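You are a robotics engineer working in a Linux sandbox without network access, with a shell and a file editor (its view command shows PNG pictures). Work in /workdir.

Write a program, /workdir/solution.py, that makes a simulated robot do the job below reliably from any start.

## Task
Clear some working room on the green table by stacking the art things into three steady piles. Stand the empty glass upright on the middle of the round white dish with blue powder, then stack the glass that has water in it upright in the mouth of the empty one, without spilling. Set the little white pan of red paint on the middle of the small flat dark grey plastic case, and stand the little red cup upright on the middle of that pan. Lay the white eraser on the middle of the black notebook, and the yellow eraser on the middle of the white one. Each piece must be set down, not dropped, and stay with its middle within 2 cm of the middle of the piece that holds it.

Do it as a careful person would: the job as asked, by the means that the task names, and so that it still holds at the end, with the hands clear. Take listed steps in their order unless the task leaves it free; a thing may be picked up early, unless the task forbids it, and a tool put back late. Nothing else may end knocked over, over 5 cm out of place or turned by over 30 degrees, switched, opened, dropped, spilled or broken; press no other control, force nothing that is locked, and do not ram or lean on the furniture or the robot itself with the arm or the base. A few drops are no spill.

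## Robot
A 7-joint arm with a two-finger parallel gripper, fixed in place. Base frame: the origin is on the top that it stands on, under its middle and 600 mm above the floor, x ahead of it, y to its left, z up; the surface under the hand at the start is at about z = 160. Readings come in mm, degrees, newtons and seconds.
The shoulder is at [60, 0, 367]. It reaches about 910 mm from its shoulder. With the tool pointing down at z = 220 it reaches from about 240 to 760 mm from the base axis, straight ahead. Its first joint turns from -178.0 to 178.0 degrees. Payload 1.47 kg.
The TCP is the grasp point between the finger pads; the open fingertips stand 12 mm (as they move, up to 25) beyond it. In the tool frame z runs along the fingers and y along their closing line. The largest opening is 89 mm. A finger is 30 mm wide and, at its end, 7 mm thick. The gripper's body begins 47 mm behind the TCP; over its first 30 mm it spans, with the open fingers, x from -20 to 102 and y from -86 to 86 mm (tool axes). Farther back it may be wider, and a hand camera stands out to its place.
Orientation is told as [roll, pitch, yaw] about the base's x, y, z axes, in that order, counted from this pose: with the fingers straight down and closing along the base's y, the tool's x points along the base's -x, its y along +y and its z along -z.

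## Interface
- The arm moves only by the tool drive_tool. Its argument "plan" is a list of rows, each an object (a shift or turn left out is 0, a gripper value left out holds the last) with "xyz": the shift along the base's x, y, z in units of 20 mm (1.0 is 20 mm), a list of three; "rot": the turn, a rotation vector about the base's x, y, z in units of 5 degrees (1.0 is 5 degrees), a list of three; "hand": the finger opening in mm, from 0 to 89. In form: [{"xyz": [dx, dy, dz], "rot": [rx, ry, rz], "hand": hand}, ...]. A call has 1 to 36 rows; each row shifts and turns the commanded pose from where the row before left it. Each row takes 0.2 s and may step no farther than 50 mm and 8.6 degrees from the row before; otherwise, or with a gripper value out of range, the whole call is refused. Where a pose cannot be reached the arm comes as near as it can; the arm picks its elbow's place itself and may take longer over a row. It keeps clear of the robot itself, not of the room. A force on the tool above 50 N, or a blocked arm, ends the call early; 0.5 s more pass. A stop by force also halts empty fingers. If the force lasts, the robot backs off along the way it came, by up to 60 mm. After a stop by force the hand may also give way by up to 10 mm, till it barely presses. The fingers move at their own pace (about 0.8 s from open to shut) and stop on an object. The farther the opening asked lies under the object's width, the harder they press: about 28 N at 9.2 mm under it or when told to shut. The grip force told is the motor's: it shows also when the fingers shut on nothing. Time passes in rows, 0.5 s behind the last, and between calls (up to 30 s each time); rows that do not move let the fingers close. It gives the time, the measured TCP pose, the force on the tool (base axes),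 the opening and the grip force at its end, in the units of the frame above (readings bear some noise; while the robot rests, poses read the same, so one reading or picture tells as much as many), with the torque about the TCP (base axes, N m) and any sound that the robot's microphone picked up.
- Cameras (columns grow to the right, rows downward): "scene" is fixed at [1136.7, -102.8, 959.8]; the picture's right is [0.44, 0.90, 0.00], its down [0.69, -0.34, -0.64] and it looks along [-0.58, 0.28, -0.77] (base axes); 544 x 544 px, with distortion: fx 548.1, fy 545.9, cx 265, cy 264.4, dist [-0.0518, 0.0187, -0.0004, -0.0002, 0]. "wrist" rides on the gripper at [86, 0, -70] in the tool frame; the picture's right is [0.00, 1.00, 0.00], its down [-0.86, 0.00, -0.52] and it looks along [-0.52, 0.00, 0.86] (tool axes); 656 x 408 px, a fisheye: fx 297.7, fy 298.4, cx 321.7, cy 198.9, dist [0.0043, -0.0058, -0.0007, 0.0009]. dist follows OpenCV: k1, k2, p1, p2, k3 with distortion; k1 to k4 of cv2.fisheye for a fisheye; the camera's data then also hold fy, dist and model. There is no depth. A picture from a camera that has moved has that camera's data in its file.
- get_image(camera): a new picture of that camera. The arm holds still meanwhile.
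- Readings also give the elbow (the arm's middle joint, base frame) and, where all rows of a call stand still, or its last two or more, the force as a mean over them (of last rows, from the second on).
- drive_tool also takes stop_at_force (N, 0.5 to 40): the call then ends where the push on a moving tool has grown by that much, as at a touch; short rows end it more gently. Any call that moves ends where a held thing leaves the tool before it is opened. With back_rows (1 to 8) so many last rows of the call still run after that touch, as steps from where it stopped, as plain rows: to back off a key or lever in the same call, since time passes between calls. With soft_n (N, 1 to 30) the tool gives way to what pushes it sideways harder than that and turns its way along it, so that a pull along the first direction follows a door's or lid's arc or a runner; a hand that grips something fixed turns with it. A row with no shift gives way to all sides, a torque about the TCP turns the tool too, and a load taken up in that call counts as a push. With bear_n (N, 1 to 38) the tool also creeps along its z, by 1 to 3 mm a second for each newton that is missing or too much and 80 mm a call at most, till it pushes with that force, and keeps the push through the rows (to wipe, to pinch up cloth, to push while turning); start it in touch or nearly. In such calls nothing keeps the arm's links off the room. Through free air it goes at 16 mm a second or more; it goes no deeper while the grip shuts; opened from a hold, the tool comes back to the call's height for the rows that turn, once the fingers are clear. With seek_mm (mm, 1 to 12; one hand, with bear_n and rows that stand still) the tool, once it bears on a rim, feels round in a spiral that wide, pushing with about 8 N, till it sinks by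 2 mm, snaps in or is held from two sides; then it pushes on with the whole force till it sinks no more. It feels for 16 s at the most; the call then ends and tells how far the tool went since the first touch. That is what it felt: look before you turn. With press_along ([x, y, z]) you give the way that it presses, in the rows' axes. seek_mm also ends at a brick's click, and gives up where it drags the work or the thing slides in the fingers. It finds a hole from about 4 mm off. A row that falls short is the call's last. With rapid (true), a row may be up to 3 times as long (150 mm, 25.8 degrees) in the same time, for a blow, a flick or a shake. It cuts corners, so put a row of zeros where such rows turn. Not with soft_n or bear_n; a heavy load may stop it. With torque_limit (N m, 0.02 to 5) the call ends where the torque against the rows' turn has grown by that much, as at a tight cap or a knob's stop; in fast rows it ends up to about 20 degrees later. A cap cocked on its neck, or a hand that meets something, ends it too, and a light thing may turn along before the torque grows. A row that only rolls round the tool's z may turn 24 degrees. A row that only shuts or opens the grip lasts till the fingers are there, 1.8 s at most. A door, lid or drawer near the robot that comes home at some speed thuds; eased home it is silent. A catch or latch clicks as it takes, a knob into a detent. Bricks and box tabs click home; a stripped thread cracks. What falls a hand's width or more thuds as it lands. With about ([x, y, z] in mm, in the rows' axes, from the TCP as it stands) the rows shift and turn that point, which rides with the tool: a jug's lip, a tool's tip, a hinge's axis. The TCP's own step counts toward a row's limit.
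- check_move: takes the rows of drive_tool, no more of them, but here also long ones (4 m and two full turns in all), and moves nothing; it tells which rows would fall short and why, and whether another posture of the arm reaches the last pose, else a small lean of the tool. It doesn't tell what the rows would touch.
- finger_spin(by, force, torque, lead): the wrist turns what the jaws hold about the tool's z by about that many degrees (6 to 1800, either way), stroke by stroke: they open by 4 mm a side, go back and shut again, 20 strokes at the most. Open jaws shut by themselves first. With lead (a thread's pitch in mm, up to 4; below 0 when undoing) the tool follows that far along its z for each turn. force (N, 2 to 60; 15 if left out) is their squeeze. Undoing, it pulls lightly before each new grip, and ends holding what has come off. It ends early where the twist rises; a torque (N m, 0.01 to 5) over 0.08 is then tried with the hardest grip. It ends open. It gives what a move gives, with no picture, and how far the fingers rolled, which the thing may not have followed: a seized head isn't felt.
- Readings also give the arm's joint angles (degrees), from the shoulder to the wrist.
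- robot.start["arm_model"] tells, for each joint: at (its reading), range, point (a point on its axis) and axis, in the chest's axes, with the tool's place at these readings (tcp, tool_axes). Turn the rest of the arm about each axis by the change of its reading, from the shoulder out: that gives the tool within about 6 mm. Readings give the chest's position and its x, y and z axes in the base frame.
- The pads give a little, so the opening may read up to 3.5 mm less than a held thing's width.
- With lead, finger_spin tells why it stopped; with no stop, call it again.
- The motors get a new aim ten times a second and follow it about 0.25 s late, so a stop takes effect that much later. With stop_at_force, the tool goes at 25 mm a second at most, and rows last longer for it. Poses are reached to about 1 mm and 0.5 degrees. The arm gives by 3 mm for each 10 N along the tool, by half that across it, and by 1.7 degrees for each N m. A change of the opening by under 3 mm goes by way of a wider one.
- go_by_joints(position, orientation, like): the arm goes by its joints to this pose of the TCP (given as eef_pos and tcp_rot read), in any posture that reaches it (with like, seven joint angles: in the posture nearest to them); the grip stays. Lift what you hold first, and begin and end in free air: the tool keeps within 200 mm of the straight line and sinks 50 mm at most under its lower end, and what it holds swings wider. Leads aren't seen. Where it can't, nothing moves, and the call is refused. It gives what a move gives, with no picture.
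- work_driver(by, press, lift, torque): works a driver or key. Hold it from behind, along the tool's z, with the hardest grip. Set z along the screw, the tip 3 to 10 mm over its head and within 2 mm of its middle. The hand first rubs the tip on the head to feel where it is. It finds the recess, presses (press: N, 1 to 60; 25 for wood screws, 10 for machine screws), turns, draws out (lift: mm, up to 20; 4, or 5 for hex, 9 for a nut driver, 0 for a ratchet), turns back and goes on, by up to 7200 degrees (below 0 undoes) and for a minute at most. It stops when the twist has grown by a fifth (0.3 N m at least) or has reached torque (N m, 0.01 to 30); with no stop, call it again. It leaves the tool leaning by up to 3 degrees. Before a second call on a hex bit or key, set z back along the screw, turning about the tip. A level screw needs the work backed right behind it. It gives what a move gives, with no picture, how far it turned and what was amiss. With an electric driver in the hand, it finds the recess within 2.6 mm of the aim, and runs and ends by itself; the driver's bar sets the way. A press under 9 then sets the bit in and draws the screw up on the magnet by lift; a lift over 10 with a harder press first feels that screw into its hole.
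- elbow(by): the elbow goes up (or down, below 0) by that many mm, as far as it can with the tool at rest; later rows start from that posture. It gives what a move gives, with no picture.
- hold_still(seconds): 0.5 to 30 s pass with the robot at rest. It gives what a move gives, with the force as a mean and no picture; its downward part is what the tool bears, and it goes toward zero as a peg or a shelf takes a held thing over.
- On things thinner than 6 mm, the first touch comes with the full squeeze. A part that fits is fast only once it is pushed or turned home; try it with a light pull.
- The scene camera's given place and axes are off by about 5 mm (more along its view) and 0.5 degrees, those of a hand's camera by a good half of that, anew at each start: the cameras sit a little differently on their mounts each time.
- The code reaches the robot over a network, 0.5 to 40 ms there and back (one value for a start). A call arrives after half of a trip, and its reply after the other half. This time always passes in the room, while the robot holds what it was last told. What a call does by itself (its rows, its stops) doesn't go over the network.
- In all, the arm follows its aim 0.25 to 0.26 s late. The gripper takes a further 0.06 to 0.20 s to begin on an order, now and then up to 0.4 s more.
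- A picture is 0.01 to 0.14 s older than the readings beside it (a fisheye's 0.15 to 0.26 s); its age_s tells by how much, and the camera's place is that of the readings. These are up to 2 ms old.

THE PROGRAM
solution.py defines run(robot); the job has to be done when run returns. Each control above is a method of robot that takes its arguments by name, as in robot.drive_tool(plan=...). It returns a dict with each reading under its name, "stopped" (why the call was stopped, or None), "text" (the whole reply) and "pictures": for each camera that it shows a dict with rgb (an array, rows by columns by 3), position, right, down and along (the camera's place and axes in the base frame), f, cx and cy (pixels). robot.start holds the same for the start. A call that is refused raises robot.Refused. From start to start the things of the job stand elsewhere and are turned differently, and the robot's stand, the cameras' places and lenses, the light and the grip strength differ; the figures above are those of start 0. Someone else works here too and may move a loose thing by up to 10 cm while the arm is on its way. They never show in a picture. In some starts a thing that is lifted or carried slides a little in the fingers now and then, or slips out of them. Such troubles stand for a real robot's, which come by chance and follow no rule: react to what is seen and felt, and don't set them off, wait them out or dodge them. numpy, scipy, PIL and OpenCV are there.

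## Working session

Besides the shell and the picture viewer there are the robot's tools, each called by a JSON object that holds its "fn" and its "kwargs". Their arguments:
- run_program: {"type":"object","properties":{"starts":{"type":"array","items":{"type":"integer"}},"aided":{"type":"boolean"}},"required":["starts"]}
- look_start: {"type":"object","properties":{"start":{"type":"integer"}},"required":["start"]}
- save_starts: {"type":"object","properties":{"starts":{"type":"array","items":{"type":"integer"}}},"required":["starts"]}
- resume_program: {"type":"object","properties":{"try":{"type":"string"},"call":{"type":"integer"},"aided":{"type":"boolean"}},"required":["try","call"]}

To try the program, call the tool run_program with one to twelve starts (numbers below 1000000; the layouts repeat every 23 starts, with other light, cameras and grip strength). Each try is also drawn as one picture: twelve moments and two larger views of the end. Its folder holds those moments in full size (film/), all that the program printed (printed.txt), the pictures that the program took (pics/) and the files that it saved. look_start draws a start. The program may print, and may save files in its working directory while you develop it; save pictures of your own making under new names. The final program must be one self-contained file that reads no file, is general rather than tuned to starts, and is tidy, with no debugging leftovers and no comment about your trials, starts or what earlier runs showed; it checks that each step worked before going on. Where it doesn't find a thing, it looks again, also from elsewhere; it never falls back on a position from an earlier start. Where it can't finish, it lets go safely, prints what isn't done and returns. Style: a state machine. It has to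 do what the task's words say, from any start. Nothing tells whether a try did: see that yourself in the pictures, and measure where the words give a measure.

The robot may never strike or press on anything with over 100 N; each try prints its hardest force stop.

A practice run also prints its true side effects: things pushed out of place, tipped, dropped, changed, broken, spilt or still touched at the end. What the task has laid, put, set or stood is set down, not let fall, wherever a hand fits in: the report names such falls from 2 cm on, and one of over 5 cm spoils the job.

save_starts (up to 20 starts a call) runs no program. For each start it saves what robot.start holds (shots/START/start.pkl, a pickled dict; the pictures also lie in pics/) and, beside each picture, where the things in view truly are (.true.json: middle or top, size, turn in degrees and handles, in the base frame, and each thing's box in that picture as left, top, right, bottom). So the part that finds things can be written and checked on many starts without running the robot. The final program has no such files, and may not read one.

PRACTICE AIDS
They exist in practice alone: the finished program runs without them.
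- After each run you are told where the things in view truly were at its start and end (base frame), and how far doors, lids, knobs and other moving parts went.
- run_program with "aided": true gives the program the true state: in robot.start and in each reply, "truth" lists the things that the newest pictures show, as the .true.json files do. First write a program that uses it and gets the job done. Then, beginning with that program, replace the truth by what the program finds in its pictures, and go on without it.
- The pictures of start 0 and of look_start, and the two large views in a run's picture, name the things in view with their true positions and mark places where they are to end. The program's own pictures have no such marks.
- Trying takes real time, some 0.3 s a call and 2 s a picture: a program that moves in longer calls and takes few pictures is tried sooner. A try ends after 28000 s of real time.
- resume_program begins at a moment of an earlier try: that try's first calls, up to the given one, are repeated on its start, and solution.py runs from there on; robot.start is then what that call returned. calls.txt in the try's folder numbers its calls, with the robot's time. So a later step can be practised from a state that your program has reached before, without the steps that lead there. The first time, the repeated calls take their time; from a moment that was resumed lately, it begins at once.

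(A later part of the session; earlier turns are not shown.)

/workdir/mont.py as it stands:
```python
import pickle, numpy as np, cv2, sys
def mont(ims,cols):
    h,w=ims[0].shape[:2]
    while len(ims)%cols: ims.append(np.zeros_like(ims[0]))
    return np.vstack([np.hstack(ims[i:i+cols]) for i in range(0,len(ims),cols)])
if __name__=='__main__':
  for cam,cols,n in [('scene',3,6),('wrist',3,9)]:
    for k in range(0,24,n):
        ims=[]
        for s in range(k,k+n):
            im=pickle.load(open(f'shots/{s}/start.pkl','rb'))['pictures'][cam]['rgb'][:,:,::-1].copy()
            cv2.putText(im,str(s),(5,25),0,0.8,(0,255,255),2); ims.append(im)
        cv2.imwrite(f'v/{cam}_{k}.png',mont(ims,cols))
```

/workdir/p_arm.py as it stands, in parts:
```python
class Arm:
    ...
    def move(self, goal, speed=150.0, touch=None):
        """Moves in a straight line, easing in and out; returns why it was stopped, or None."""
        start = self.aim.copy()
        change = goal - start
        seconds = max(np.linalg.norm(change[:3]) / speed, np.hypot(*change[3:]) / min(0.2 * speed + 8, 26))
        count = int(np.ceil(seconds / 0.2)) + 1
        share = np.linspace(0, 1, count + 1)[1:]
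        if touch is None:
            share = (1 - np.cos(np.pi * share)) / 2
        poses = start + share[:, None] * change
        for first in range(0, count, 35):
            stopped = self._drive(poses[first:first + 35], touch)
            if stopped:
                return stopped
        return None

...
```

{"fn": "run_program", "kwargs": {"starts": [46,47,48,49,52,54,56,57,58,60,61,63], "aided": true}}

```text
start 46: the program crashed; ended at 9 s after 8 calls; force stops 0; side effects: none; picture: runs/008_start46/film.png
truly, at the start (base frame, mm): spare glass middle [699.0, 276.0, 206.0], turned -2.0 degrees; chalk powder dish middle [855.0, 246.0, 165.0], turned -170.0 degrees; water glass middle [916.0, 50.0, 206.0], turned -99.0 degrees; watercolour pan middle [409.0, 100.0, 166.0], turned -66.0 degrees; chalk case middle [588.0, 264.0, 165.0], turned -91.0 degrees; mixing cup middle [440.0, 224.0, 170.0], turned -125.0 degrees; sleeved eraser middle [706.0, 200.0, 166.0], turned 180.0 degrees; notebook middle [475.0, 430.0, 167.0], turned 3.0 degrees; soft art eraser middle [453.0, 281.0, 166.0], turned 180.0 degrees; chalk case lid middle [588.0, 264.0, 171.0], turned to -0.0 degrees (shut 0.0, open 140.0)
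truly, at the end (base frame, mm): spare glass middle [699.0, 276.0, 206.0], turned -2.0 degrees; chalk powder dish middle [855.0, 246.0, 165.0], turned -170.0 degrees; water glass middle [916.0, 50.0, 206.0], turned -99.0 degrees; watercolour pan middle [409.0, 100.0, 166.0], turned -66.0 degrees; chalk case middle [588.0, 264.0, 165.0], turned -91.0 degrees; mixing cup middle [440.0, 224.0, 170.0], turned -125.0 degrees; sleeved eraser middle [706.0, 200.0, 166.0], turned 180.0 degrees; notebook middle [475.0, 430.0, 167.0], turned 3.0 degrees; soft art eraser middle [453.0, 281.0, 166.0], turned 180.0 degrees; electric pencil sharpener plug middle [450.0, -5.0, 175.0], turned 180.0 degrees; electric pencil sharpener cord middle [545.0, 34.0, 168.0]; light box power button middle [445.0, -95.0, 182.0], slid to -0.0 (shut 0.0, open 2.0); electric pencil sharpener middle [700.0, 5.0, 216.0], turned 180.0 degrees; shavings drawer middle [700.0, 27.0, 186.0], turned 180.0 degrees; chalk case lid middle [588.0, 264.0, 171.0], turned to -0.0 degrees (shut 0.0, open 140.0); light box middle [610.0, -235.0, 171.0], turned 180.0 degrees
truly, parts that move: chalk case lid turns from 0 (shut) to 140 (open) degrees: -0 at the start, -0 to -0 on the way, -0 at the end; light box power button slides from 0 (shut) to 2 (open) mm: -0 at the start, -0 to -0 on the way, -0 at the end
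Traceback (most recent call last):
  File "solution.py", line 203, in run
    s=arm.move(P(r,mid+a,470,h,l),200); pic('survey')
  File "solution.py", line 157, in move
    stopped = self._drive(poses[first:first + 35], touch)
  File "solution.py", line 169, in _drive
    self.reading = self.robot.drive_tool(plan=rows + [{"xyz": [0, 0, 0]}], **options)
                   ~~~~~~~~~~~~~~~~~~~~~^^^^^^^^^^^^^^^^^^^^^^^^^^^^^^^^^^^^^^^^^^^^^
Refused: row 4 steps farther than a row can; nothing moved

start 47: the program crashed; ended at 9 s after 8 calls; force stops 0; side effects: none; picture: runs/008_start47/film.png
truly, at the start (base frame, mm): spare glass middle [880.0, 271.0, 206.0], turned 162.0 degrees; chalk powder dish middle [740.0, 170.0, 165.0], turned 180.0 degrees; water glass middle [908.0, 113.0, 206.0], turned -135.0 degrees; watercolour pan middle [469.0, 100.0, 166.0], turned -40.0 degrees; chalk case middle [646.0, 125.0, 165.0], turned 15.0 degrees; mixing cup middle [499.0, 183.0, 170.0], turned 107.0 degrees; sleeved eraser middle [666.0, 245.0, 166.0], turned 180.0 degrees; notebook middle [461.0, 399.0, 167.0], turned 65.0 degrees; soft art eraser middle [404.0, 54.0, 167.0], turned 180.0 degrees
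truly, at the end (base frame, mm): spare glass middle [880.0, 271.0, 206.0], turned 162.0 degrees; chalk powder dish middle [740.0, 170.0, 165.0], turned 180.0 degrees; water glass middle [908.0, 113.0, 206.0], turned -135.0 degrees; watercolour pan middle [469.0, 100.0, 166.0], turned -40.0 degrees; chalk case middle [646.0, 125.0, 165.0], turned 15.0 degrees; mixing cup middle [499.0, 183.0, 170.0], turned 107.0 degrees; sleeved eraser middle [666.0, 245.0, 166.0], turned 180.0 degrees; notebook middle [461.0, 399.0, 167.0], turned 65.0 degrees; soft art eraser middle [404.0, 54.0, 167.0], turned 180.0 degrees; electric pencil sharpener plug middle [450.0, -5.0, 175.0], turned 180.0 degrees; electric pencil sharpener cord middle [545.0, 34.0, 168.0]; light box power button middle [445.0, -95.0, 182.0], slid to -0.0 (shut 0.0, open 2.0); electric pencil sharpener middle [700.0, 5.0, 216.0], turned 180.0 degrees; chalk case lid middle [646.0, 125.0, 171.0], turned to -0.0 degrees (shut 0.0, open 140.0); shavings drawer middle [700.0, 27.0, 186.0], turned 180.0 degrees; light box middle [610.0, -235.0, 171.0], turned 180.0 degrees
truly, parts that move: chalk case lid turns from 0 (shut) to 140 (open) degrees: -0 at the start, -0 to -0 on the way, -0 at the end; light box power button slides from 0 (shut) to 2 (open) mm: -0 at the start, -0 to -0 on the way, -0 at the end
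Traceback (most recent call last):
  File "solution.py", line 203, in run
    s=arm.move(P(r,mid+a,470,h,l),200); pic('survey')
  File "solution.py", line 157, in move
    stopped = self._drive(poses[first:first + 35], touch)
  File "solution.py", line 169, in _drive
    self.reading = self.robot.drive_tool(plan=rows + [{"xyz": [0, 0, 0]}], **options)
                   ~~~~~~~~~~~~~~~~~~~~~^^^^^^^^^^^^^^^^^^^^^^^^^^^^^^^^^^^^^^^^^^^^^
Refused: row 4 steps farther than a row can; nothing moved

start 48: the program crashed; ended at 10 s after 8 calls; force stops 0; side effects: none; picture: runs/008_start48/film.png
truly, at the start (base frame, mm): spare glass middle [778.0, -297.0, 206.0], turned 148.0 degrees; chalk powder dish middle [688.0, -392.0, 165.0], turned -97.0 degrees; water glass middle [839.0, -426.0, 206.0], turned 146.0 degrees; watercolour pan middle [443.0, -175.0, 166.0], turned -179.0 degrees; chalk case middle [485.0, -269.0, 165.0], turned 40.0 degrees; mixing cup middle [573.0, -219.0, 170.0], turned 135.0 degrees; sleeved eraser middle [549.0, -291.0, 166.0], turned 135.0 degrees; notebook middle [677.0, -6.0, 167.0], turned 119.0 degrees; soft art eraser middle [533.0, -95.0, 166.0], turned 135.0 degrees
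truly, at the end (base frame, mm): spare glass middle [778.0, -297.0, 206.0], turned 148.0 degrees; chalk powder dish middle [688.0, -392.0, 165.0], turned -97.0 degrees; water glass middle [839.0, -426.0, 206.0], turned 146.0 degrees; watercolour pan middle [443.0, -175.0, 166.0], turned -179.0 degrees; chalk case middle [485.0, -269.0, 165.0], turned 40.0 degrees; mixing cup middle [573.0, -219.0, 170.0], turned 135.0 degrees; sleeved eraser middle [549.0, -291.0, 166.0], turned 135.0 degrees; notebook middle [677.0, -6.0, 167.0], turned 119.0 degrees; soft art eraser middle [533.0, -95.0, 166.0], turned 135.0 degrees; electric pencil sharpener plug middle [350.0, -286.0, 175.0], turned 135.0 degrees; chalk case lid middle [485.0, -269.0, 171.0], turned to -0.0 degrees (shut 0.0, open 140.0); electric pencil sharpener cord middle [445.0, -326.0, 168.0]; light box power button middle [283.0, -346.0, 182.0], slid to -0.0 (shut 0.0, open 2.0); electric pencil sharpener middle [534.0, -456.0, 216.0], turned 135.0 degrees; shavings drawer middle [550.0, -440.0, 186.0], turned 135.0 degrees; light box middle [301.0, -562.0, 171.0], turned 135.0 degrees
truly, parts that move: chalk case lid turns from 0 (shut) to 140 (open) degrees: -0 at the start, -0 to -0 on the way, -0 at the end; light box power button slides from 0 (shut) to 2 (open) mm: -0 at the start, -0 to -0 on the way, -0 at the end
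Traceback (most recent call last):
  File "solution.py", line 203, in run
    s=arm.move(P(r,mid+a,470,h,l),200); pic('survey')
  File "solution.py", line 157, in move
    stopped = self._drive(poses[first:first + 35], touch)
  File "solution.py", line 169, in _drive
    self.reading = self.robot.drive_tool(plan=rows + [{"xyz": [0, 0, 0]}], **options)
                   ~~~~~~~~~~~~~~~~~~~~~^^^^^^^^^^^^^^^^^^^^^^^^^^^^^^^^^^^^^^^^^^^^^
Refused: row 4 steps farther than a row can; nothing moved

start 49: the program crashed; ended at 9 s after 8 calls; force stops 0; side effects: none; picture: runs/008_start49/film.png
truly, at the start (base frame, mm): spare glass middle [806.0, 337.0, 206.0], turned 32.0 degrees; chalk powder dish middle [728.0, 202.0, 165.0], turned -115.0 degrees; water glass middle [853.0, 45.0, 206.0], turned -147.0 degrees; watercolour pan middle [421.0, 175.0, 166.0], turned -66.0 degrees; chalk case middle [580.0, 281.0, 165.0], turned 105.0 degrees; mixing cup middle [446.0, 276.0, 170.0], turned 56.0 degrees; sleeved eraser middle [574.0, 159.0, 166.0], turned -180.0 degrees; notebook middle [494.0, 460.0, 167.0], turned -28.0 degrees; soft art eraser middle [421.0, 109.0, 166.0], turned 180.0 degrees; electric pencil sharpener plug middle [450.0, 45.0, 175.0], turned -180.0 degrees; chalk case lid middle [580.0, 281.0, 171.0], turned to -0.0 degrees (shut 0.0, open 140.0); electric pencil sharpener cord middle [545.0, 84.0, 168.0]; light box power button middle [445.0, -45.0, 182.0], slid to -0.0 (shut 0.0, open 2.0)
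truly, at the end (base frame, mm): spare glass middle [806.0, 337.0, 206.0], turned 32.0 degrees; chalk powder dish middle [728.0, 202.0, 165.0], turned -115.0 degrees; water glass middle [853.0, 45.0, 206.0], turned -147.0 degrees; watercolour pan middle [421.0, 175.0, 166.0], turned -66.0 degrees; chalk case middle [580.0, 281.0, 165.0], turned 105.0 degrees; mixing cup middle [446.0, 276.0, 170.0], turned 56.0 degrees; sleeved eraser middle [574.0, 159.0, 166.0], turned -180.0 degrees; notebook middle [494.0, 460.0, 167.0], turned -28.0 degrees; soft art eraser middle [421.0, 109.0, 166.0], turned 180.0 degrees; electric pencil sharpener plug middle [450.0, 45.0, 175.0], turned -180.0 degrees; light box power button middle [445.0, -45.0, 182.0], slid to -0.0 (shut 0.0, open 2.0); electric pencil sharpener cord middle [545.0, 84.0, 168.0]; electric pencil sharpener middle [700.0, 55.0, 216.0], turned -180.0 degrees; shavings drawer middle [700.0, 78.0, 186.0], turned 180.0 degrees; light box middle [610.0, -185.0, 171.0], turned -180.0 degrees; chalk case lid middle [580.0, 281.0, 171.0], turned to -0.0 degrees (shut 0.0, open 140.0)
truly, parts that move: chalk case lid turns from 0 (shut) to 140 (open) degrees: -0 at the start, -0 to -0 on the way, -0 at the end; light box power button slides from 0 (shut) to 2 (open) mm: -0 at the start, -0 to -0 on the way, -0 at the end
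Traceback (most recent call last):
  File "solution.py", line 203, in run
    s=arm.move(P(r,mid+a,470,h,l),200); pic('survey')
  File "solution.py", line 157, in move
    stopped = self._drive(poses[first:first + 35], touch)
  File "solution.py", line 169, in _drive
    self.reading = self.robot.drive_tool(plan=rows + [{"xyz": [0, 0, 0]}], **options)
                   ~~~~~~~~~~~~~~~~~~~~~^^^^^^^^^^^^^^^^^^^^^^^^^^^^^^^^^^^^^^^^^^^^^
Refused: row 4 steps farther than a row can; nothing moved

start 52: the program crashed; ended at 9 s after 8 calls; force stops 0; side effects: none; picture: runs/008_start52/film.png
truly, at the start (base frame, mm): spare glass middle [655.0, 319.0, 206.0], turned 12.0 degrees; chalk powder dish middle [844.0, 355.0, 165.0], turned -160.0 degrees; water glass middle [894.0, 15.0, 206.0], turned 58.0 degrees; watercolour pan middle [391.0, 293.0, 166.0], turned -139.0 degrees; chalk case middle [564.0, 285.0, 165.0], turned 126.0 degrees; mixing cup middle [471.0, 185.0, 170.0], turned -97.0 degrees; sleeved eraser middle [589.0, 224.0, 166.0], turned 180.0 degrees; notebook middle [514.0, 526.0, 167.0], turned -99.0 degrees; soft art eraser middle [459.0, 318.0, 166.0], turned 180.0 degrees
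truly, at the end (base frame, mm): spare glass middle [655.0, 319.0, 206.0], turned 12.0 degrees; chalk powder dish middle [844.0, 355.0, 165.0], turned -160.0 degrees; water glass middle [894.0, 15.0, 206.0], turned 58.0 degrees; watercolour pan middle [391.0, 293.0, 166.0], turned -139.0 degrees; chalk case middle [564.0, 285.0, 165.0], turned 126.0 degrees; mixing cup middle [471.0, 185.0, 170.0], turned -97.0 degrees; sleeved eraser middle [589.0, 224.0, 166.0], turned 180.0 degrees; notebook middle [514.0, 526.0, 167.0], turned -99.0 degrees; soft art eraser middle [459.0, 318.0, 166.0], turned 180.0 degrees; electric pencil sharpener plug middle [450.0, 45.0, 175.0], turned 180.0 degrees; light box power button middle [445.0, -45.0, 182.0], slid to -0.0 (shut 0.0, open 2.0); electric pencil sharpener cord middle [545.0, 84.0, 168.0]; electric pencil sharpener middle [700.0, 55.0, 216.0], turned 180.0 degrees; shavings drawer middle [700.0, 77.0, 186.0], turned 180.0 degrees; light box middle [610.0, -185.0, 171.0], turned 180.0 degrees; chalk case lid middle [564.0, 285.0, 171.0], turned to -0.0 degrees (shut 0.0, open 140.0)
truly, parts that move: chalk case lid turns from 0 (shut) to 140 (open) degrees: -0 at the start, -0 to -0 on the way, -0 at the end; light box power button slides from 0 (shut) to 2 (open) mm: -0 at the start, -0 to -0 on the way, -0 at the end
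Traceback (most recent call last):
  File "solution.py", line 203, in run
    s=arm.move(P(r,mid+a,470,h,l),200); pic('survey')
  File "solution.py", line 157, in move
    stopped = self._drive(poses[first:first + 35], touch)
  File "solution.py", line 169, in _drive
    self.reading = self.robot.drive_tool(plan=rows + [{"xyz": [0, 0, 0]}], **options)
                   ~~~~~~~~~~~~~~~~~~~~~^^^^^^^^^^^^^^^^^^^^^^^^^^^^^^^^^^^^^^^^^^^^^
Refused: row 4 steps farther than a row can; nothing moved

start 54: the program crashed; ended at 9 s after 8 calls; force stops 0; side effects: none; picture: runs/008_start54/film.png
truly, at the start (base frame, mm): spare glass middle [680.0, 360.0, 206.0], turned 180.0 degrees; chalk powder dish middle [799.0, 253.0, 165.0], turned -73.0 degrees; water glass middle [944.0, 46.0, 206.0], turned -80.0 degrees; watercolour pan middle [465.0, 262.0, 166.0], turned 99.0 degrees; chalk case middle [598.0, 345.0, 165.0], turned 51.0 degrees; mixing cup middle [519.0, 179.0, 170.0], turned -114.0 degrees; sleeved eraser middle [652.0, 175.0, 166.0], turned 180.0 degrees; notebook middle [487.0, 495.0, 167.0], turned -102.0 degrees; soft art eraser middle [649.0, 238.0, 166.0], turned 180.0 degrees
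truly, at the end (base frame, mm): spare glass middle [680.0, 360.0, 206.0], turned 180.0 degrees; chalk powder dish middle [799.0, 253.0, 165.0], turned -73.0 degrees; water glass middle [944.0, 46.0, 206.0], turned -80.0 degrees; watercolour pan middle [465.0, 262.0, 166.0], turned 99.0 degrees; chalk case middle [598.0, 345.0, 165.0], turned 51.0 degrees; mixing cup middle [519.0, 179.0, 170.0], turned -114.0 degrees; sleeved eraser middle [652.0, 175.0, 166.0], turned 180.0 degrees; notebook middle [487.0, 495.0, 167.0], turned -102.0 degrees; soft art eraser middle [649.0, 238.0, 166.0], turned 180.0 degrees; electric pencil sharpener plug middle [450.0, 45.0, 175.0], turned 180.0 degrees; light box power button middle [445.0, -45.0, 182.0], slid to -0.0 (shut 0.0, open 2.0); electric pencil sharpener cord middle [545.0, 84.0, 168.0]; electric pencil sharpener middle [700.0, 55.0, 216.0], turned 180.0 degrees; shavings drawer middle [700.0, 77.0, 186.0], turned 180.0 degrees; light box middle [610.0, -185.0, 171.0], turned 180.0 degrees
truly, parts that move: light box power button slides from 0 (shut) to 2 (open) mm: -0 at the start, -0 to -0 on the way, -0 at the end; chalk case lid turns from 0 (shut) to 140 (open) degrees: -0 at the start, -0 to -0 on the way, -0 at the end
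Traceback (most recent call last):
  File "solution.py", line 203, in run
    s=arm.move(P(r,mid+a,470,h,l),200); pic('survey')
  File "solution.py", line 157, in move
    stopped = self._drive(poses[first:first + 35], touch)
  File "solution.py", line 169, in _drive
    self.reading = self.robot.drive_tool(plan=rows + [{"xyz": [0, 0, 0]}], **options)
                   ~~~~~~~~~~~~~~~~~~~~~^^^^^^^^^^^^^^^^^^^^^^^^^^^^^^^^^^^^^^^^^^^^^
Refused: row 4 steps farther than a row can; nothing moved

start 56: the program crashed; ended at 9 s after 8 calls; force stops 0; side effects: none; picture: runs/008_start56/film.png
truly, at the start (base frame, mm): spare glass middle [680.0, 360.0, 206.0], turned 180.0 degrees; chalk powder dish middle [815.0, 266.0, 165.0], turned -65.0 degrees; water glass middle [889.0, -90.0, 206.0], turned 124.0 degrees; watercolour pan middle [420.0, 281.0, 166.0], turned 155.0 degrees; chalk case middle [533.0, 155.0, 165.0], turned 42.0 degrees; mixing cup middle [624.0, 266.0, 170.0], turned -148.0 degrees; sleeved eraser middle [685.0, 180.0, 166.0], turned 180.0 degrees; notebook middle [495.0, 440.0, 167.0], turned -90.0 degrees; soft art eraser middle [442.0, 331.0, 166.0], turned 180.0 degrees; electric pencil sharpener plug middle [450.0, 45.0, 175.0], turned 180.0 degrees; light box power button middle [445.0, -45.0, 182.0], slid to -0.0 (shut 0.0, open 2.0); chalk case lid middle [533.0, 155.0, 171.0], turned to -0.0 degrees (shut 0.0, open 140.0); electric pencil sharpener cord middle [545.0, 84.0, 168.0]; spray bottle trigger middle [142.0, -196.0, 225.0], turned to -0.0 degrees (shut 0.0, open 20.0); glue cap middle [260.0, -70.0, 76.0], turned 180.0 degrees
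truly, at the end (base frame, mm): spare glass middle [680.0, 360.0, 206.0], turned 180.0 degrees; chalk powder dish middle [815.0, 266.0, 165.0], turned -65.0 degrees; water glass middle [889.0, -90.0, 206.0], turned 124.0 degrees; watercolour pan middle [420.0, 281.0, 166.0], turned 155.0 degrees; chalk case middle [533.0, 155.0, 165.0], turned 42.0 degrees; mixing cup middle [624.0, 266.0, 170.0], turned -148.0 degrees; sleeved eraser middle [685.0, 180.0, 166.0], turned 180.0 degrees; notebook middle [495.0, 440.0, 167.0], turned -90.0 degrees; soft art eraser middle [442.0, 331.0, 166.0], turned 180.0 degrees; light box power button middle [445.0, -45.0, 182.0], slid to -0.0 (shut 0.0, open 2.0); electric pencil sharpener plug middle [450.0, 45.0, 175.0], turned 180.0 degrees; electric pencil sharpener cord middle [545.0, 84.0, 168.0]; electric pencil sharpener middle [700.0, 55.0, 216.0], turned 180.0 degrees; chalk case lid middle [533.0, 155.0, 171.0], turned to -0.0 degrees (shut 0.0, open 140.0); light box middle [610.0, -185.0, 171.0], turned 180.0 degrees; shavings drawer middle [700.0, 77.0, 186.0], turned 180.0 degrees
truly, parts that move: light box power button slides from 0 (shut) to 2 (open) mm: -0 at the start, -0 to -0 on the way, -0 at the end; chalk case lid turns from 0 (shut) to 140 (open) degrees: -0 at the start, -0 to -0 on the way, -0 at the end; spray bottle trigger turns from 0 (shut) to 20 (open) degrees: -0 at the start, -0 to -0 on the way, -0 at the end
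Traceback (most recent call last):
  File "solution.py", line 203, in run
    s=arm.move(P(r,mid+a,470,h,l),200); pic('survey')
  File "solution.py", line 157, in move
    stopped = self._drive(poses[first:first + 35], touch)
  File "solution.py", line 169, in _drive
    self.reading = self.robot.drive_tool(plan=rows + [{"xyz": [0, 0, 0]}], **options)
                   ~~~~~~~~~~~~~~~~~~~~~^^^^^^^^^^^^^^^^^^^^^^^^^^^^^^^^^^^^^^^^^^^^^
Refused: row 4 steps farther than a row can; nothing moved

start 57: the program crashed; ended at 9 s after 8 calls; force stops 0; side effects: none; picture: runs/008_start57/film.png
truly, at the start (base frame, mm): spare glass middle [829.0, 336.0, 206.0], turned 179.0 degrees; chalk powder dish middle [672.0, 310.0, 165.0], turned 175.0 degrees; water glass middle [873.0, 139.0, 206.0], turned -155.0 degrees; watercolour pan middle [386.0, 237.0, 166.0], turned -108.0 degrees; chalk case middle [561.0, 296.0, 165.0], turned 0.0 degrees; mixing cup middle [404.0, 128.0, 170.0], turned -154.0 degrees; sleeved eraser middle [539.0, 199.0, 166.0], turned 180.0 degrees; notebook middle [495.0, 440.0, 167.0], turned -90.0 degrees; soft art eraser middle [640.0, 157.0, 166.0], turned 180.0 degrees; chalk case lid middle [561.0, 296.0, 171.0], turned to -0.0 degrees (shut 0.0, open 140.0); electric pencil sharpener plug middle [450.0, 45.0, 175.0], turned 180.0 degrees; electric pencil sharpener cord middle [545.0, 84.0, 168.0]
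truly, at the end (base frame, mm): spare glass middle [829.0, 336.0, 206.0], turned 179.0 degrees; chalk powder dish middle [672.0, 310.0, 165.0], turned 175.0 degrees; water glass middle [873.0, 139.0, 206.0], turned -155.0 degrees; watercolour pan middle [386.0, 237.0, 166.0], turned -108.0 degrees; chalk case middle [561.0, 296.0, 165.0], turned 0.0 degrees; mixing cup middle [404.0, 128.0, 170.0], turned -154.0 degrees; sleeved eraser middle [539.0, 199.0, 166.0], turned 180.0 degrees; notebook middle [495.0, 440.0, 167.0], turned -90.0 degrees; soft art eraser middle [640.0, 157.0, 166.0], turned 180.0 degrees; electric pencil sharpener plug middle [450.0, 45.0, 175.0], turned 180.0 degrees; light box power button middle [445.0, -45.0, 182.0], slid to -0.0 (shut 0.0, open 2.0); electric pencil sharpener cord middle [545.0, 84.0, 168.0]; electric pencil sharpener middle [700.0, 55.0, 216.0], turned 180.0 degrees; shavings drawer middle [700.0, 77.0, 186.0], turned 180.0 degrees; light box middle [610.0, -185.0, 171.0], turned 180.0 degrees; chalk case lid middle [561.0, 296.0, 171.0], turned to -0.0 degrees (shut 0.0, open 140.0)
truly, parts that move: chalk case lid turns from 0 (shut) to 140 (open) degrees: -0 at the start, -0 to -0 on the way, -0 at the end; light box power button slides from 0 (shut) to 2 (open) mm: -0 at the start, -0 to -0 on the way, -0 at the end
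Traceback (most recent call last):
  File "solution.py", line 203, in run
    s=arm.move(P(r,mid+a,470,h,l),200); pic('survey')
  File "solution.py", line 157, in move
    stopped = self._drive(poses[first:first + 35], touch)
  File "solution.py", line 169, in _drive
    self.reading = self.robot.drive_tool(plan=rows + [{"xyz": [0, 0, 0]}], **options)
                   ~~~~~~~~~~~~~~~~~~~~~^^^^^^^^^^^^^^^^^^^^^^^^^^^^^^^^^^^^^^^^^^^^^
Refused: row 4 steps farther than a row can; nothing moved

start 58: the program crashed; ended at 10 s after 8 calls; force stops 0; side effects: none; picture: runs/008_start58/film.png
truly, at the start (base frame, mm): spare glass middle [851.0, -397.0, 206.0], turned 46.0 degrees; chalk powder dish middle [742.0, -308.0, 165.0], turned -58.0 degrees; water glass middle [708.0, -531.0, 206.0], turned -81.0 degrees; watercolour pan middle [583.0, -275.0, 166.0], turned 172.0 degrees; chalk case middle [594.0, -170.0, 165.0], turned 135.0 degrees; mixing cup middle [610.0, -371.0, 170.0], turned -118.0 degrees; sleeved eraser middle [642.0, -238.0, 166.0], turned 135.0 degrees; notebook middle [687.0, 13.0, 167.0], turned -179.0 degrees; soft art eraser middle [399.0, -190.0, 166.0], turned 135.0 degrees; chalk case lid middle [594.0, -170.0, 171.0], turned to -0.0 degrees (shut 0.0, open 140.0); electric pencil sharpener plug middle [350.0, -286.0, 175.0], turned 135.0 degrees
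truly, at the end (base frame, mm): spare glass middle [851.0, -397.0, 206.0], turned 46.0 degrees; chalk powder dish middle [742.0, -308.0, 165.0], turned -58.0 degrees; water glass middle [708.0, -531.0, 206.0], turned -81.0 degrees; watercolour pan middle [583.0, -275.0, 166.0], turned 172.0 degrees; chalk case middle [594.0, -170.0, 165.0], turned 135.0 degrees; mixing cup middle [610.0, -371.0, 170.0], turned -118.0 degrees; sleeved eraser middle [642.0, -238.0, 166.0], turned 135.0 degrees; notebook middle [687.0, 13.0, 167.0], turned -179.0 degrees; soft art eraser middle [399.0, -190.0, 166.0], turned 135.0 degrees; electric pencil sharpener plug middle [350.0, -286.0, 175.0], turned 135.0 degrees; light box power button middle [283.0, -346.0, 182.0], slid to -0.0 (shut 0.0, open 2.0); electric pencil sharpener cord middle [445.0, -326.0, 168.0]; electric pencil sharpener middle [534.0, -456.0, 216.0], turned 135.0 degrees; shavings drawer middle [550.0, -440.0, 186.0], turned 135.0 degrees; chalk case lid middle [594.0, -170.0, 171.0], turned to -0.0 degrees (shut 0.0, open 140.0); light box middle [301.0, -562.0, 171.0], turned 135.0 degrees
truly, parts that move: chalk case lid turns from 0 (shut) to 140 (open) degrees: -0 at the start, -0 to -0 on the way, -0 at the end; light box power button slides from 0 (shut) to 2 (open) mm: -0 at the start, -0 to -0 on the way, -0 at the end
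Traceback (most recent call last):
  File "solution.py", line 203, in run
    s=arm.move(P(r,mid+a,470,h,l),200); pic('survey')
  File "solution.py", line 157, in move
    stopped = self._drive(poses[first:first + 35], touch)
  File "solution.py", line 169, in _drive
    self.reading = self.robot.drive_tool(plan=rows + [{"xyz": [0, 0, 0]}], **options)
                   ~~~~~~~~~~~~~~~~~~~~~^^^^^^^^^^^^^^^^^^^^^^^^^^^^^^^^^^^^^^^^^^^^^
Refused: row 4 steps farther than a row can; nothing moved

start 60: the program crashed; ended at 9 s after 8 calls; force stops 0; side effects: none; picture: runs/008_start60/film.png
truly, at the start (base frame, mm): spare glass middle [584.0, 286.0, 206.0], turned 175.0 degrees; chalk powder dish middle [879.0, 236.0, 165.0], turned 23.0 degrees; water glass middle [720.0, 237.0, 206.0], turned 84.0 degrees; watercolour pan middle [446.0, 203.0, 166.0], turned -151.0 degrees; chalk case middle [556.0, 158.0, 165.0], turned -7.0 degrees; mixing cup middle [482.0, 331.0, 170.0], turned 157.0 degrees; sleeved eraser middle [677.0, 153.0, 166.0], turned -180.0 degrees; notebook middle [506.0, 498.0, 167.0], turned 76.0 degrees; soft art eraser middle [388.0, 287.0, 166.0], turned -180.0 degrees; chalk case lid middle [556.0, 158.0, 171.0], turned to -0.0 degrees (shut 0.0, open 140.0); electric pencil sharpener plug middle [450.0, 45.0, 175.0], turned -180.0 degrees; electric pencil sharpener cord middle [545.0, 84.0, 168.0]; light box power button middle [445.0, -45.0, 182.0], slid to -0.0 (shut 0.0, open 2.0)
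truly, at the end (base frame, mm): spare glass middle [584.0, 286.0, 206.0], turned 175.0 degrees; chalk powder dish middle [879.0, 236.0, 165.0], turned 23.0 degrees; water glass middle [720.0, 237.0, 206.0], turned 84.0 degrees; watercolour pan middle [446.0, 203.0, 166.0], turned -151.0 degrees; chalk case middle [556.0, 158.0, 165.0], turned -7.0 degrees; mixing cup middle [482.0, 331.0, 170.0], turned 157.0 degrees; sleeved eraser middle [677.0, 153.0, 166.0], turned -180.0 degrees; notebook middle [506.0, 498.0, 167.0], turned 76.0 degrees; soft art eraser middle [388.0, 287.0, 166.0], turned -180.0 degrees; electric pencil sharpener plug middle [450.0, 45.0, 175.0], turned -180.0 degrees; light box power button middle [445.0, -45.0, 182.0], slid to -0.0 (shut 0.0, open 2.0); electric pencil sharpener cord middle [545.0, 84.0, 168.0]; chalk case lid middle [556.0, 158.0, 171.0], turned to -0.0 degrees (shut 0.0, open 140.0); electric pencil sharpener middle [700.0, 55.0, 216.0], turned -180.0 degrees; shavings drawer middle [700.0, 78.0, 186.0], turned 180.0 degrees; light box middle [610.0, -185.0, 171.0], turned -180.0 degrees
truly, parts that move: chalk case lid turns from 0 (shut) to 140 (open) degrees: -0 at the start, -0 to -0 on the way, -0 at the end; light box power button slides from 0 (shut) to 2 (open) mm: -0 at the start, -0 to -0 on the way, -0 at the end
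Traceback (most recent call last):
  File "solution.py", line 203, in run
    s=arm.move(P(r,mid+a,470,h,l),200); pic('survey')
  File "solution.py", line 157, in move
    stopped = self._drive(poses[first:first + 35], touch)
  File "solution.py", line 169, in _drive
    self.reading = self.robot.drive_tool(plan=rows + [{"xyz": [0, 0, 0]}], **options)
                   ~~~~~~~~~~~~~~~~~~~~~^^^^^^^^^^^^^^^^^^^^^^^^^^^^^^^^^^^^^^^^^^^^^
Refused: row 4 steps farther than a row can; nothing moved

start 61: the program crashed; ended at 9 s after 8 calls; force stops 0; side effects: none; picture: runs/008_start61/film.png
truly, at the start (base frame, mm): spare glass middle [784.0, 344.0, 206.0], turned -15.0 degrees; chalk powder dish middle [740.0, 220.0, 165.0], turned 180.0 degrees; water glass middle [951.0, -80.0, 206.0], turned -137.0 degrees; watercolour pan middle [463.0, 290.0, 166.0], turned -165.0 degrees; chalk case middle [566.0, 287.0, 165.0], turned -54.0 degrees; mixing cup middle [402.0, 132.0, 170.0], turned -61.0 degrees; sleeved eraser middle [587.0, 212.0, 166.0], turned 180.0 degrees; notebook middle [495.0, 472.0, 167.0], turned 37.0 degrees; soft art eraser middle [405.0, 243.0, 166.0], turned 180.0 degrees; chalk case lid middle [566.0, 287.0, 171.0], turned to -0.0 degrees (shut 0.0, open 140.0); electric pencil sharpener plug middle [450.0, 45.0, 175.0], turned 180.0 degrees
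truly, at the end (base frame, mm): spare glass middle [784.0, 344.0, 206.0], turned -15.0 degrees; chalk powder dish middle [740.0, 220.0, 165.0], turned 180.0 degrees; water glass middle [951.0, -80.0, 206.0], turned -137.0 degrees; watercolour pan middle [463.0, 290.0, 166.0], turned -165.0 degrees; chalk case middle [566.0, 287.0, 165.0], turned -54.0 degrees; mixing cup middle [402.0, 132.0, 170.0], turned -61.0 degrees; sleeved eraser middle [587.0, 212.0, 166.0], turned 180.0 degrees; notebook middle [495.0, 472.0, 167.0], turned 37.0 degrees; soft art eraser middle [405.0, 243.0, 166.0], turned 180.0 degrees; electric pencil sharpener plug middle [450.0, 45.0, 175.0], turned 180.0 degrees; light box power button middle [445.0, -45.0, 182.0], slid to -0.0 (shut 0.0, open 2.0); electric pencil sharpener cord middle [545.0, 84.0, 168.0]; electric pencil sharpener middle [700.0, 55.0, 216.0], turned 180.0 degrees; light box middle [610.0, -185.0, 171.0], turned 180.0 degrees; chalk case lid middle [566.0, 287.0, 171.0], turned to -0.0 degrees (shut 0.0, open 140.0)
truly, parts that move: chalk case lid turns from 0 (shut) to 140 (open) degrees: -0 at the start, -0 to -0 on the way, -0 at the end; light box power button slides from 0 (shut) to 2 (open) mm: -0 at the start, -0 to -0 on the way, -0 at the end
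Traceback (most recent call last):
  File "solution.py", line 203, in run
    s=arm.move(P(r,mid+a,470,h,l),200); pic('survey')
  File "solution.py", line 157, in move
    stopped = self._drive(poses[first:first + 35], touch)
  File "solution.py", line 169, in _drive
    self.reading = self.robot.drive_tool(plan=rows + [{"xyz": [0, 0, 0]}], **options)
                   ~~~~~~~~~~~~~~~~~~~~~^^^^^^^^^^^^^^^^^^^^^^^^^^^^^^^^^^^^^^^^^^^^^
Refused: row 4 steps farther than a row can; nothing moved

start 63: the program crashed; ended at 9 s after 8 calls; force stops 0; side effects: none; picture: runs/008_start63/film.png
truly, at the start (base frame, mm): spare glass middle [680.0, 310.0, 206.0], turned 180.0 degrees; chalk powder dish middle [833.0, 279.0, 165.0], turned 19.0 degrees; water glass middle [941.0, -142.0, 206.0], turned -164.0 degrees; watercolour pan middle [406.0, 164.0, 166.0], turned 25.0 degrees; chalk case middle [537.0, 215.0, 165.0], turned 177.0 degrees; mixing cup middle [558.0, 153.0, 170.0], turned 35.0 degrees; sleeved eraser middle [641.0, 231.0, 166.0], turned 180.0 degrees; notebook middle [521.0, 421.0, 167.0], turned -8.0 degrees; soft art eraser middle [386.0, 390.0, 166.0], turned 180.0 degrees; chalk case lid middle [537.0, 215.0, 171.0], turned to -0.0 degrees (shut 0.0, open 140.0); electric pencil sharpener plug middle [450.0, -5.0, 175.0], turned 180.0 degrees; electric pencil sharpener cord middle [545.0, 34.0, 168.0]
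truly, at the end (base frame, mm): spare glass middle [680.0, 310.0, 206.0], turned 180.0 degrees; chalk powder dish middle [833.0, 279.0, 165.0], turned 19.0 degrees; water glass middle [941.0, -142.0, 206.0], turned -164.0 degrees; watercolour pan middle [406.0, 164.0, 166.0], turned 25.0 degrees; chalk case middle [537.0, 215.0, 165.0], turned 177.0 degrees; mixing cup middle [558.0, 153.0, 170.0], turned 35.0 degrees; sleeved eraser middle [641.0, 231.0, 166.0], turned 180.0 degrees; notebook middle [521.0, 421.0, 167.0], turned -8.0 degrees; soft art eraser middle [386.0, 390.0, 166.0], turned 180.0 degrees; electric pencil sharpener plug middle [450.0, -5.0, 175.0], turned 180.0 degrees; light box power button middle [445.0, -95.0, 182.0], slid to -0.0 (shut 0.0, open 2.0); electric pencil sharpener cord middle [545.0, 34.0, 168.0]; electric pencil sharpener middle [700.0, 5.0, 216.0], turned 180.0 degrees; shavings drawer middle [700.0, 27.0, 186.0], turned 180.0 degrees; chalk case lid middle [537.0, 215.0, 171.0], turned to -0.0 degrees (shut 0.0, open 140.0); light box middle [610.0, -235.0, 171.0], turned 180.0 degrees
truly, parts that move: chalk case lid turns from 0 (shut) to 140 (open) degrees: -0 at the start, -0 to -0 on the way, -0 at the end; light box power button slides from 0 (shut) to 2 (open) mm: -0 at the start, -0 to -0 on the way, -0 at the end
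Traceback (most recent call last):
  File "solution.py", line 203, in run
    s=arm.move(P(r,mid+a,470,h,l),200); pic('survey')
  File "solution.py", line 157, in move
    stopped = self._drive(poses[first:first + 35], touch)
  File "solution.py", line 169, in _drive
    self.reading = self.robot.drive_tool(plan=rows + [{"xyz": [0, 0, 0]}], **options)
                   ~~~~~~~~~~~~~~~~~~~~~^^^^^^^^^^^^^^^^^^^^^^^^^^^^^^^^^^^^^^^^^^^^^
Refused: row 4 steps farther than a row can; nothing moved
```

```bash
cd /workdir; rm -rf runs/008_*; sed -i 's/np.linalg.norm(change\[:3\]) \/ speed,/np.linalg.norm(change[:3]) \/ min(speed, 150),/' p_arm.py solution.py; grep -n "seconds = max" solution.py
```

```text
150:        seconds = max(np.linalg.norm(change[:3]) / min(speed, 150), np.hypot(*change[3:]) / min(0.2 * speed + 8, 26))
```

{"fn": "run_program", "kwargs": {"starts": [47], "aided": true}}

```text
start 47: the program ran to its end; ended at 103 s after 49 calls; force stops 0; side effects: none; picture: runs/009_start47/film.png
truly, at the start (base frame, mm): spare glass middle [880.0, 271.0, 206.0], turned 162.0 degrees; chalk powder dish middle [740.0, 170.0, 165.0], turned 180.0 degrees; water glass middle [908.0, 113.0, 206.0], turned -135.0 degrees; watercolour pan middle [469.0, 100.0, 166.0], turned -40.0 degrees; chalk case middle [646.0, 125.0, 165.0], turned 15.0 degrees; mixing cup middle [499.0, 183.0, 170.0], turned 107.0 degrees; sleeved eraser middle [666.0, 245.0, 166.0], turned 180.0 degrees; notebook middle [461.0, 399.0, 167.0], turned 65.0 degrees; soft art eraser middle [404.0, 54.0, 167.0], turned 180.0 degrees
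truly, at the end (base frame, mm): spare glass middle [880.0, 271.0, 206.0], turned 162.0 degrees; chalk powder dish middle [740.0, 170.0, 165.0], turned 180.0 degrees; water glass middle [908.0, 113.0, 206.0], turned -135.0 degrees; watercolour pan middle [469.0, 100.0, 166.0], turned -40.0 degrees; chalk case middle [646.0, 125.0, 165.0], turned 15.0 degrees; mixing cup middle [499.0, 183.0, 170.0], turned 107.0 degrees; sleeved eraser middle [666.0, 245.0, 166.0], turned 180.0 degrees; notebook middle [461.0, 399.0, 167.0], turned 65.0 degrees; soft art eraser middle [404.0, 54.0, 167.0], turned 180.0 degrees; electric pencil sharpener plug middle [450.0, -5.0, 175.0], turned 180.0 degrees; electric pencil sharpener cord middle [545.0, 34.0, 168.0]; light box power button middle [445.0, -95.0, 182.0], slid to -0.0 (shut 0.0, open 2.0); chalk case lid middle [646.0, 125.0, 171.0], turned to -0.0 degrees (shut 0.0, open 140.0); glue cap middle [260.0, -120.0, 76.0], turned 180.0 degrees; sponge middle [220.0, 0.0, 16.0]; glue stick middle [260.0, -120.0, 41.0], turned 180.0 degrees
truly, parts that move: chalk case lid turns from 0 (shut) to 140 (open) degrees: -0 at the start, -0 to -0 on the way, -0 at the end; light box power button slides from 0 (shut) to 2 (open) mm: -0 at the start, -0 to -0 on the way, -0 at the end
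```

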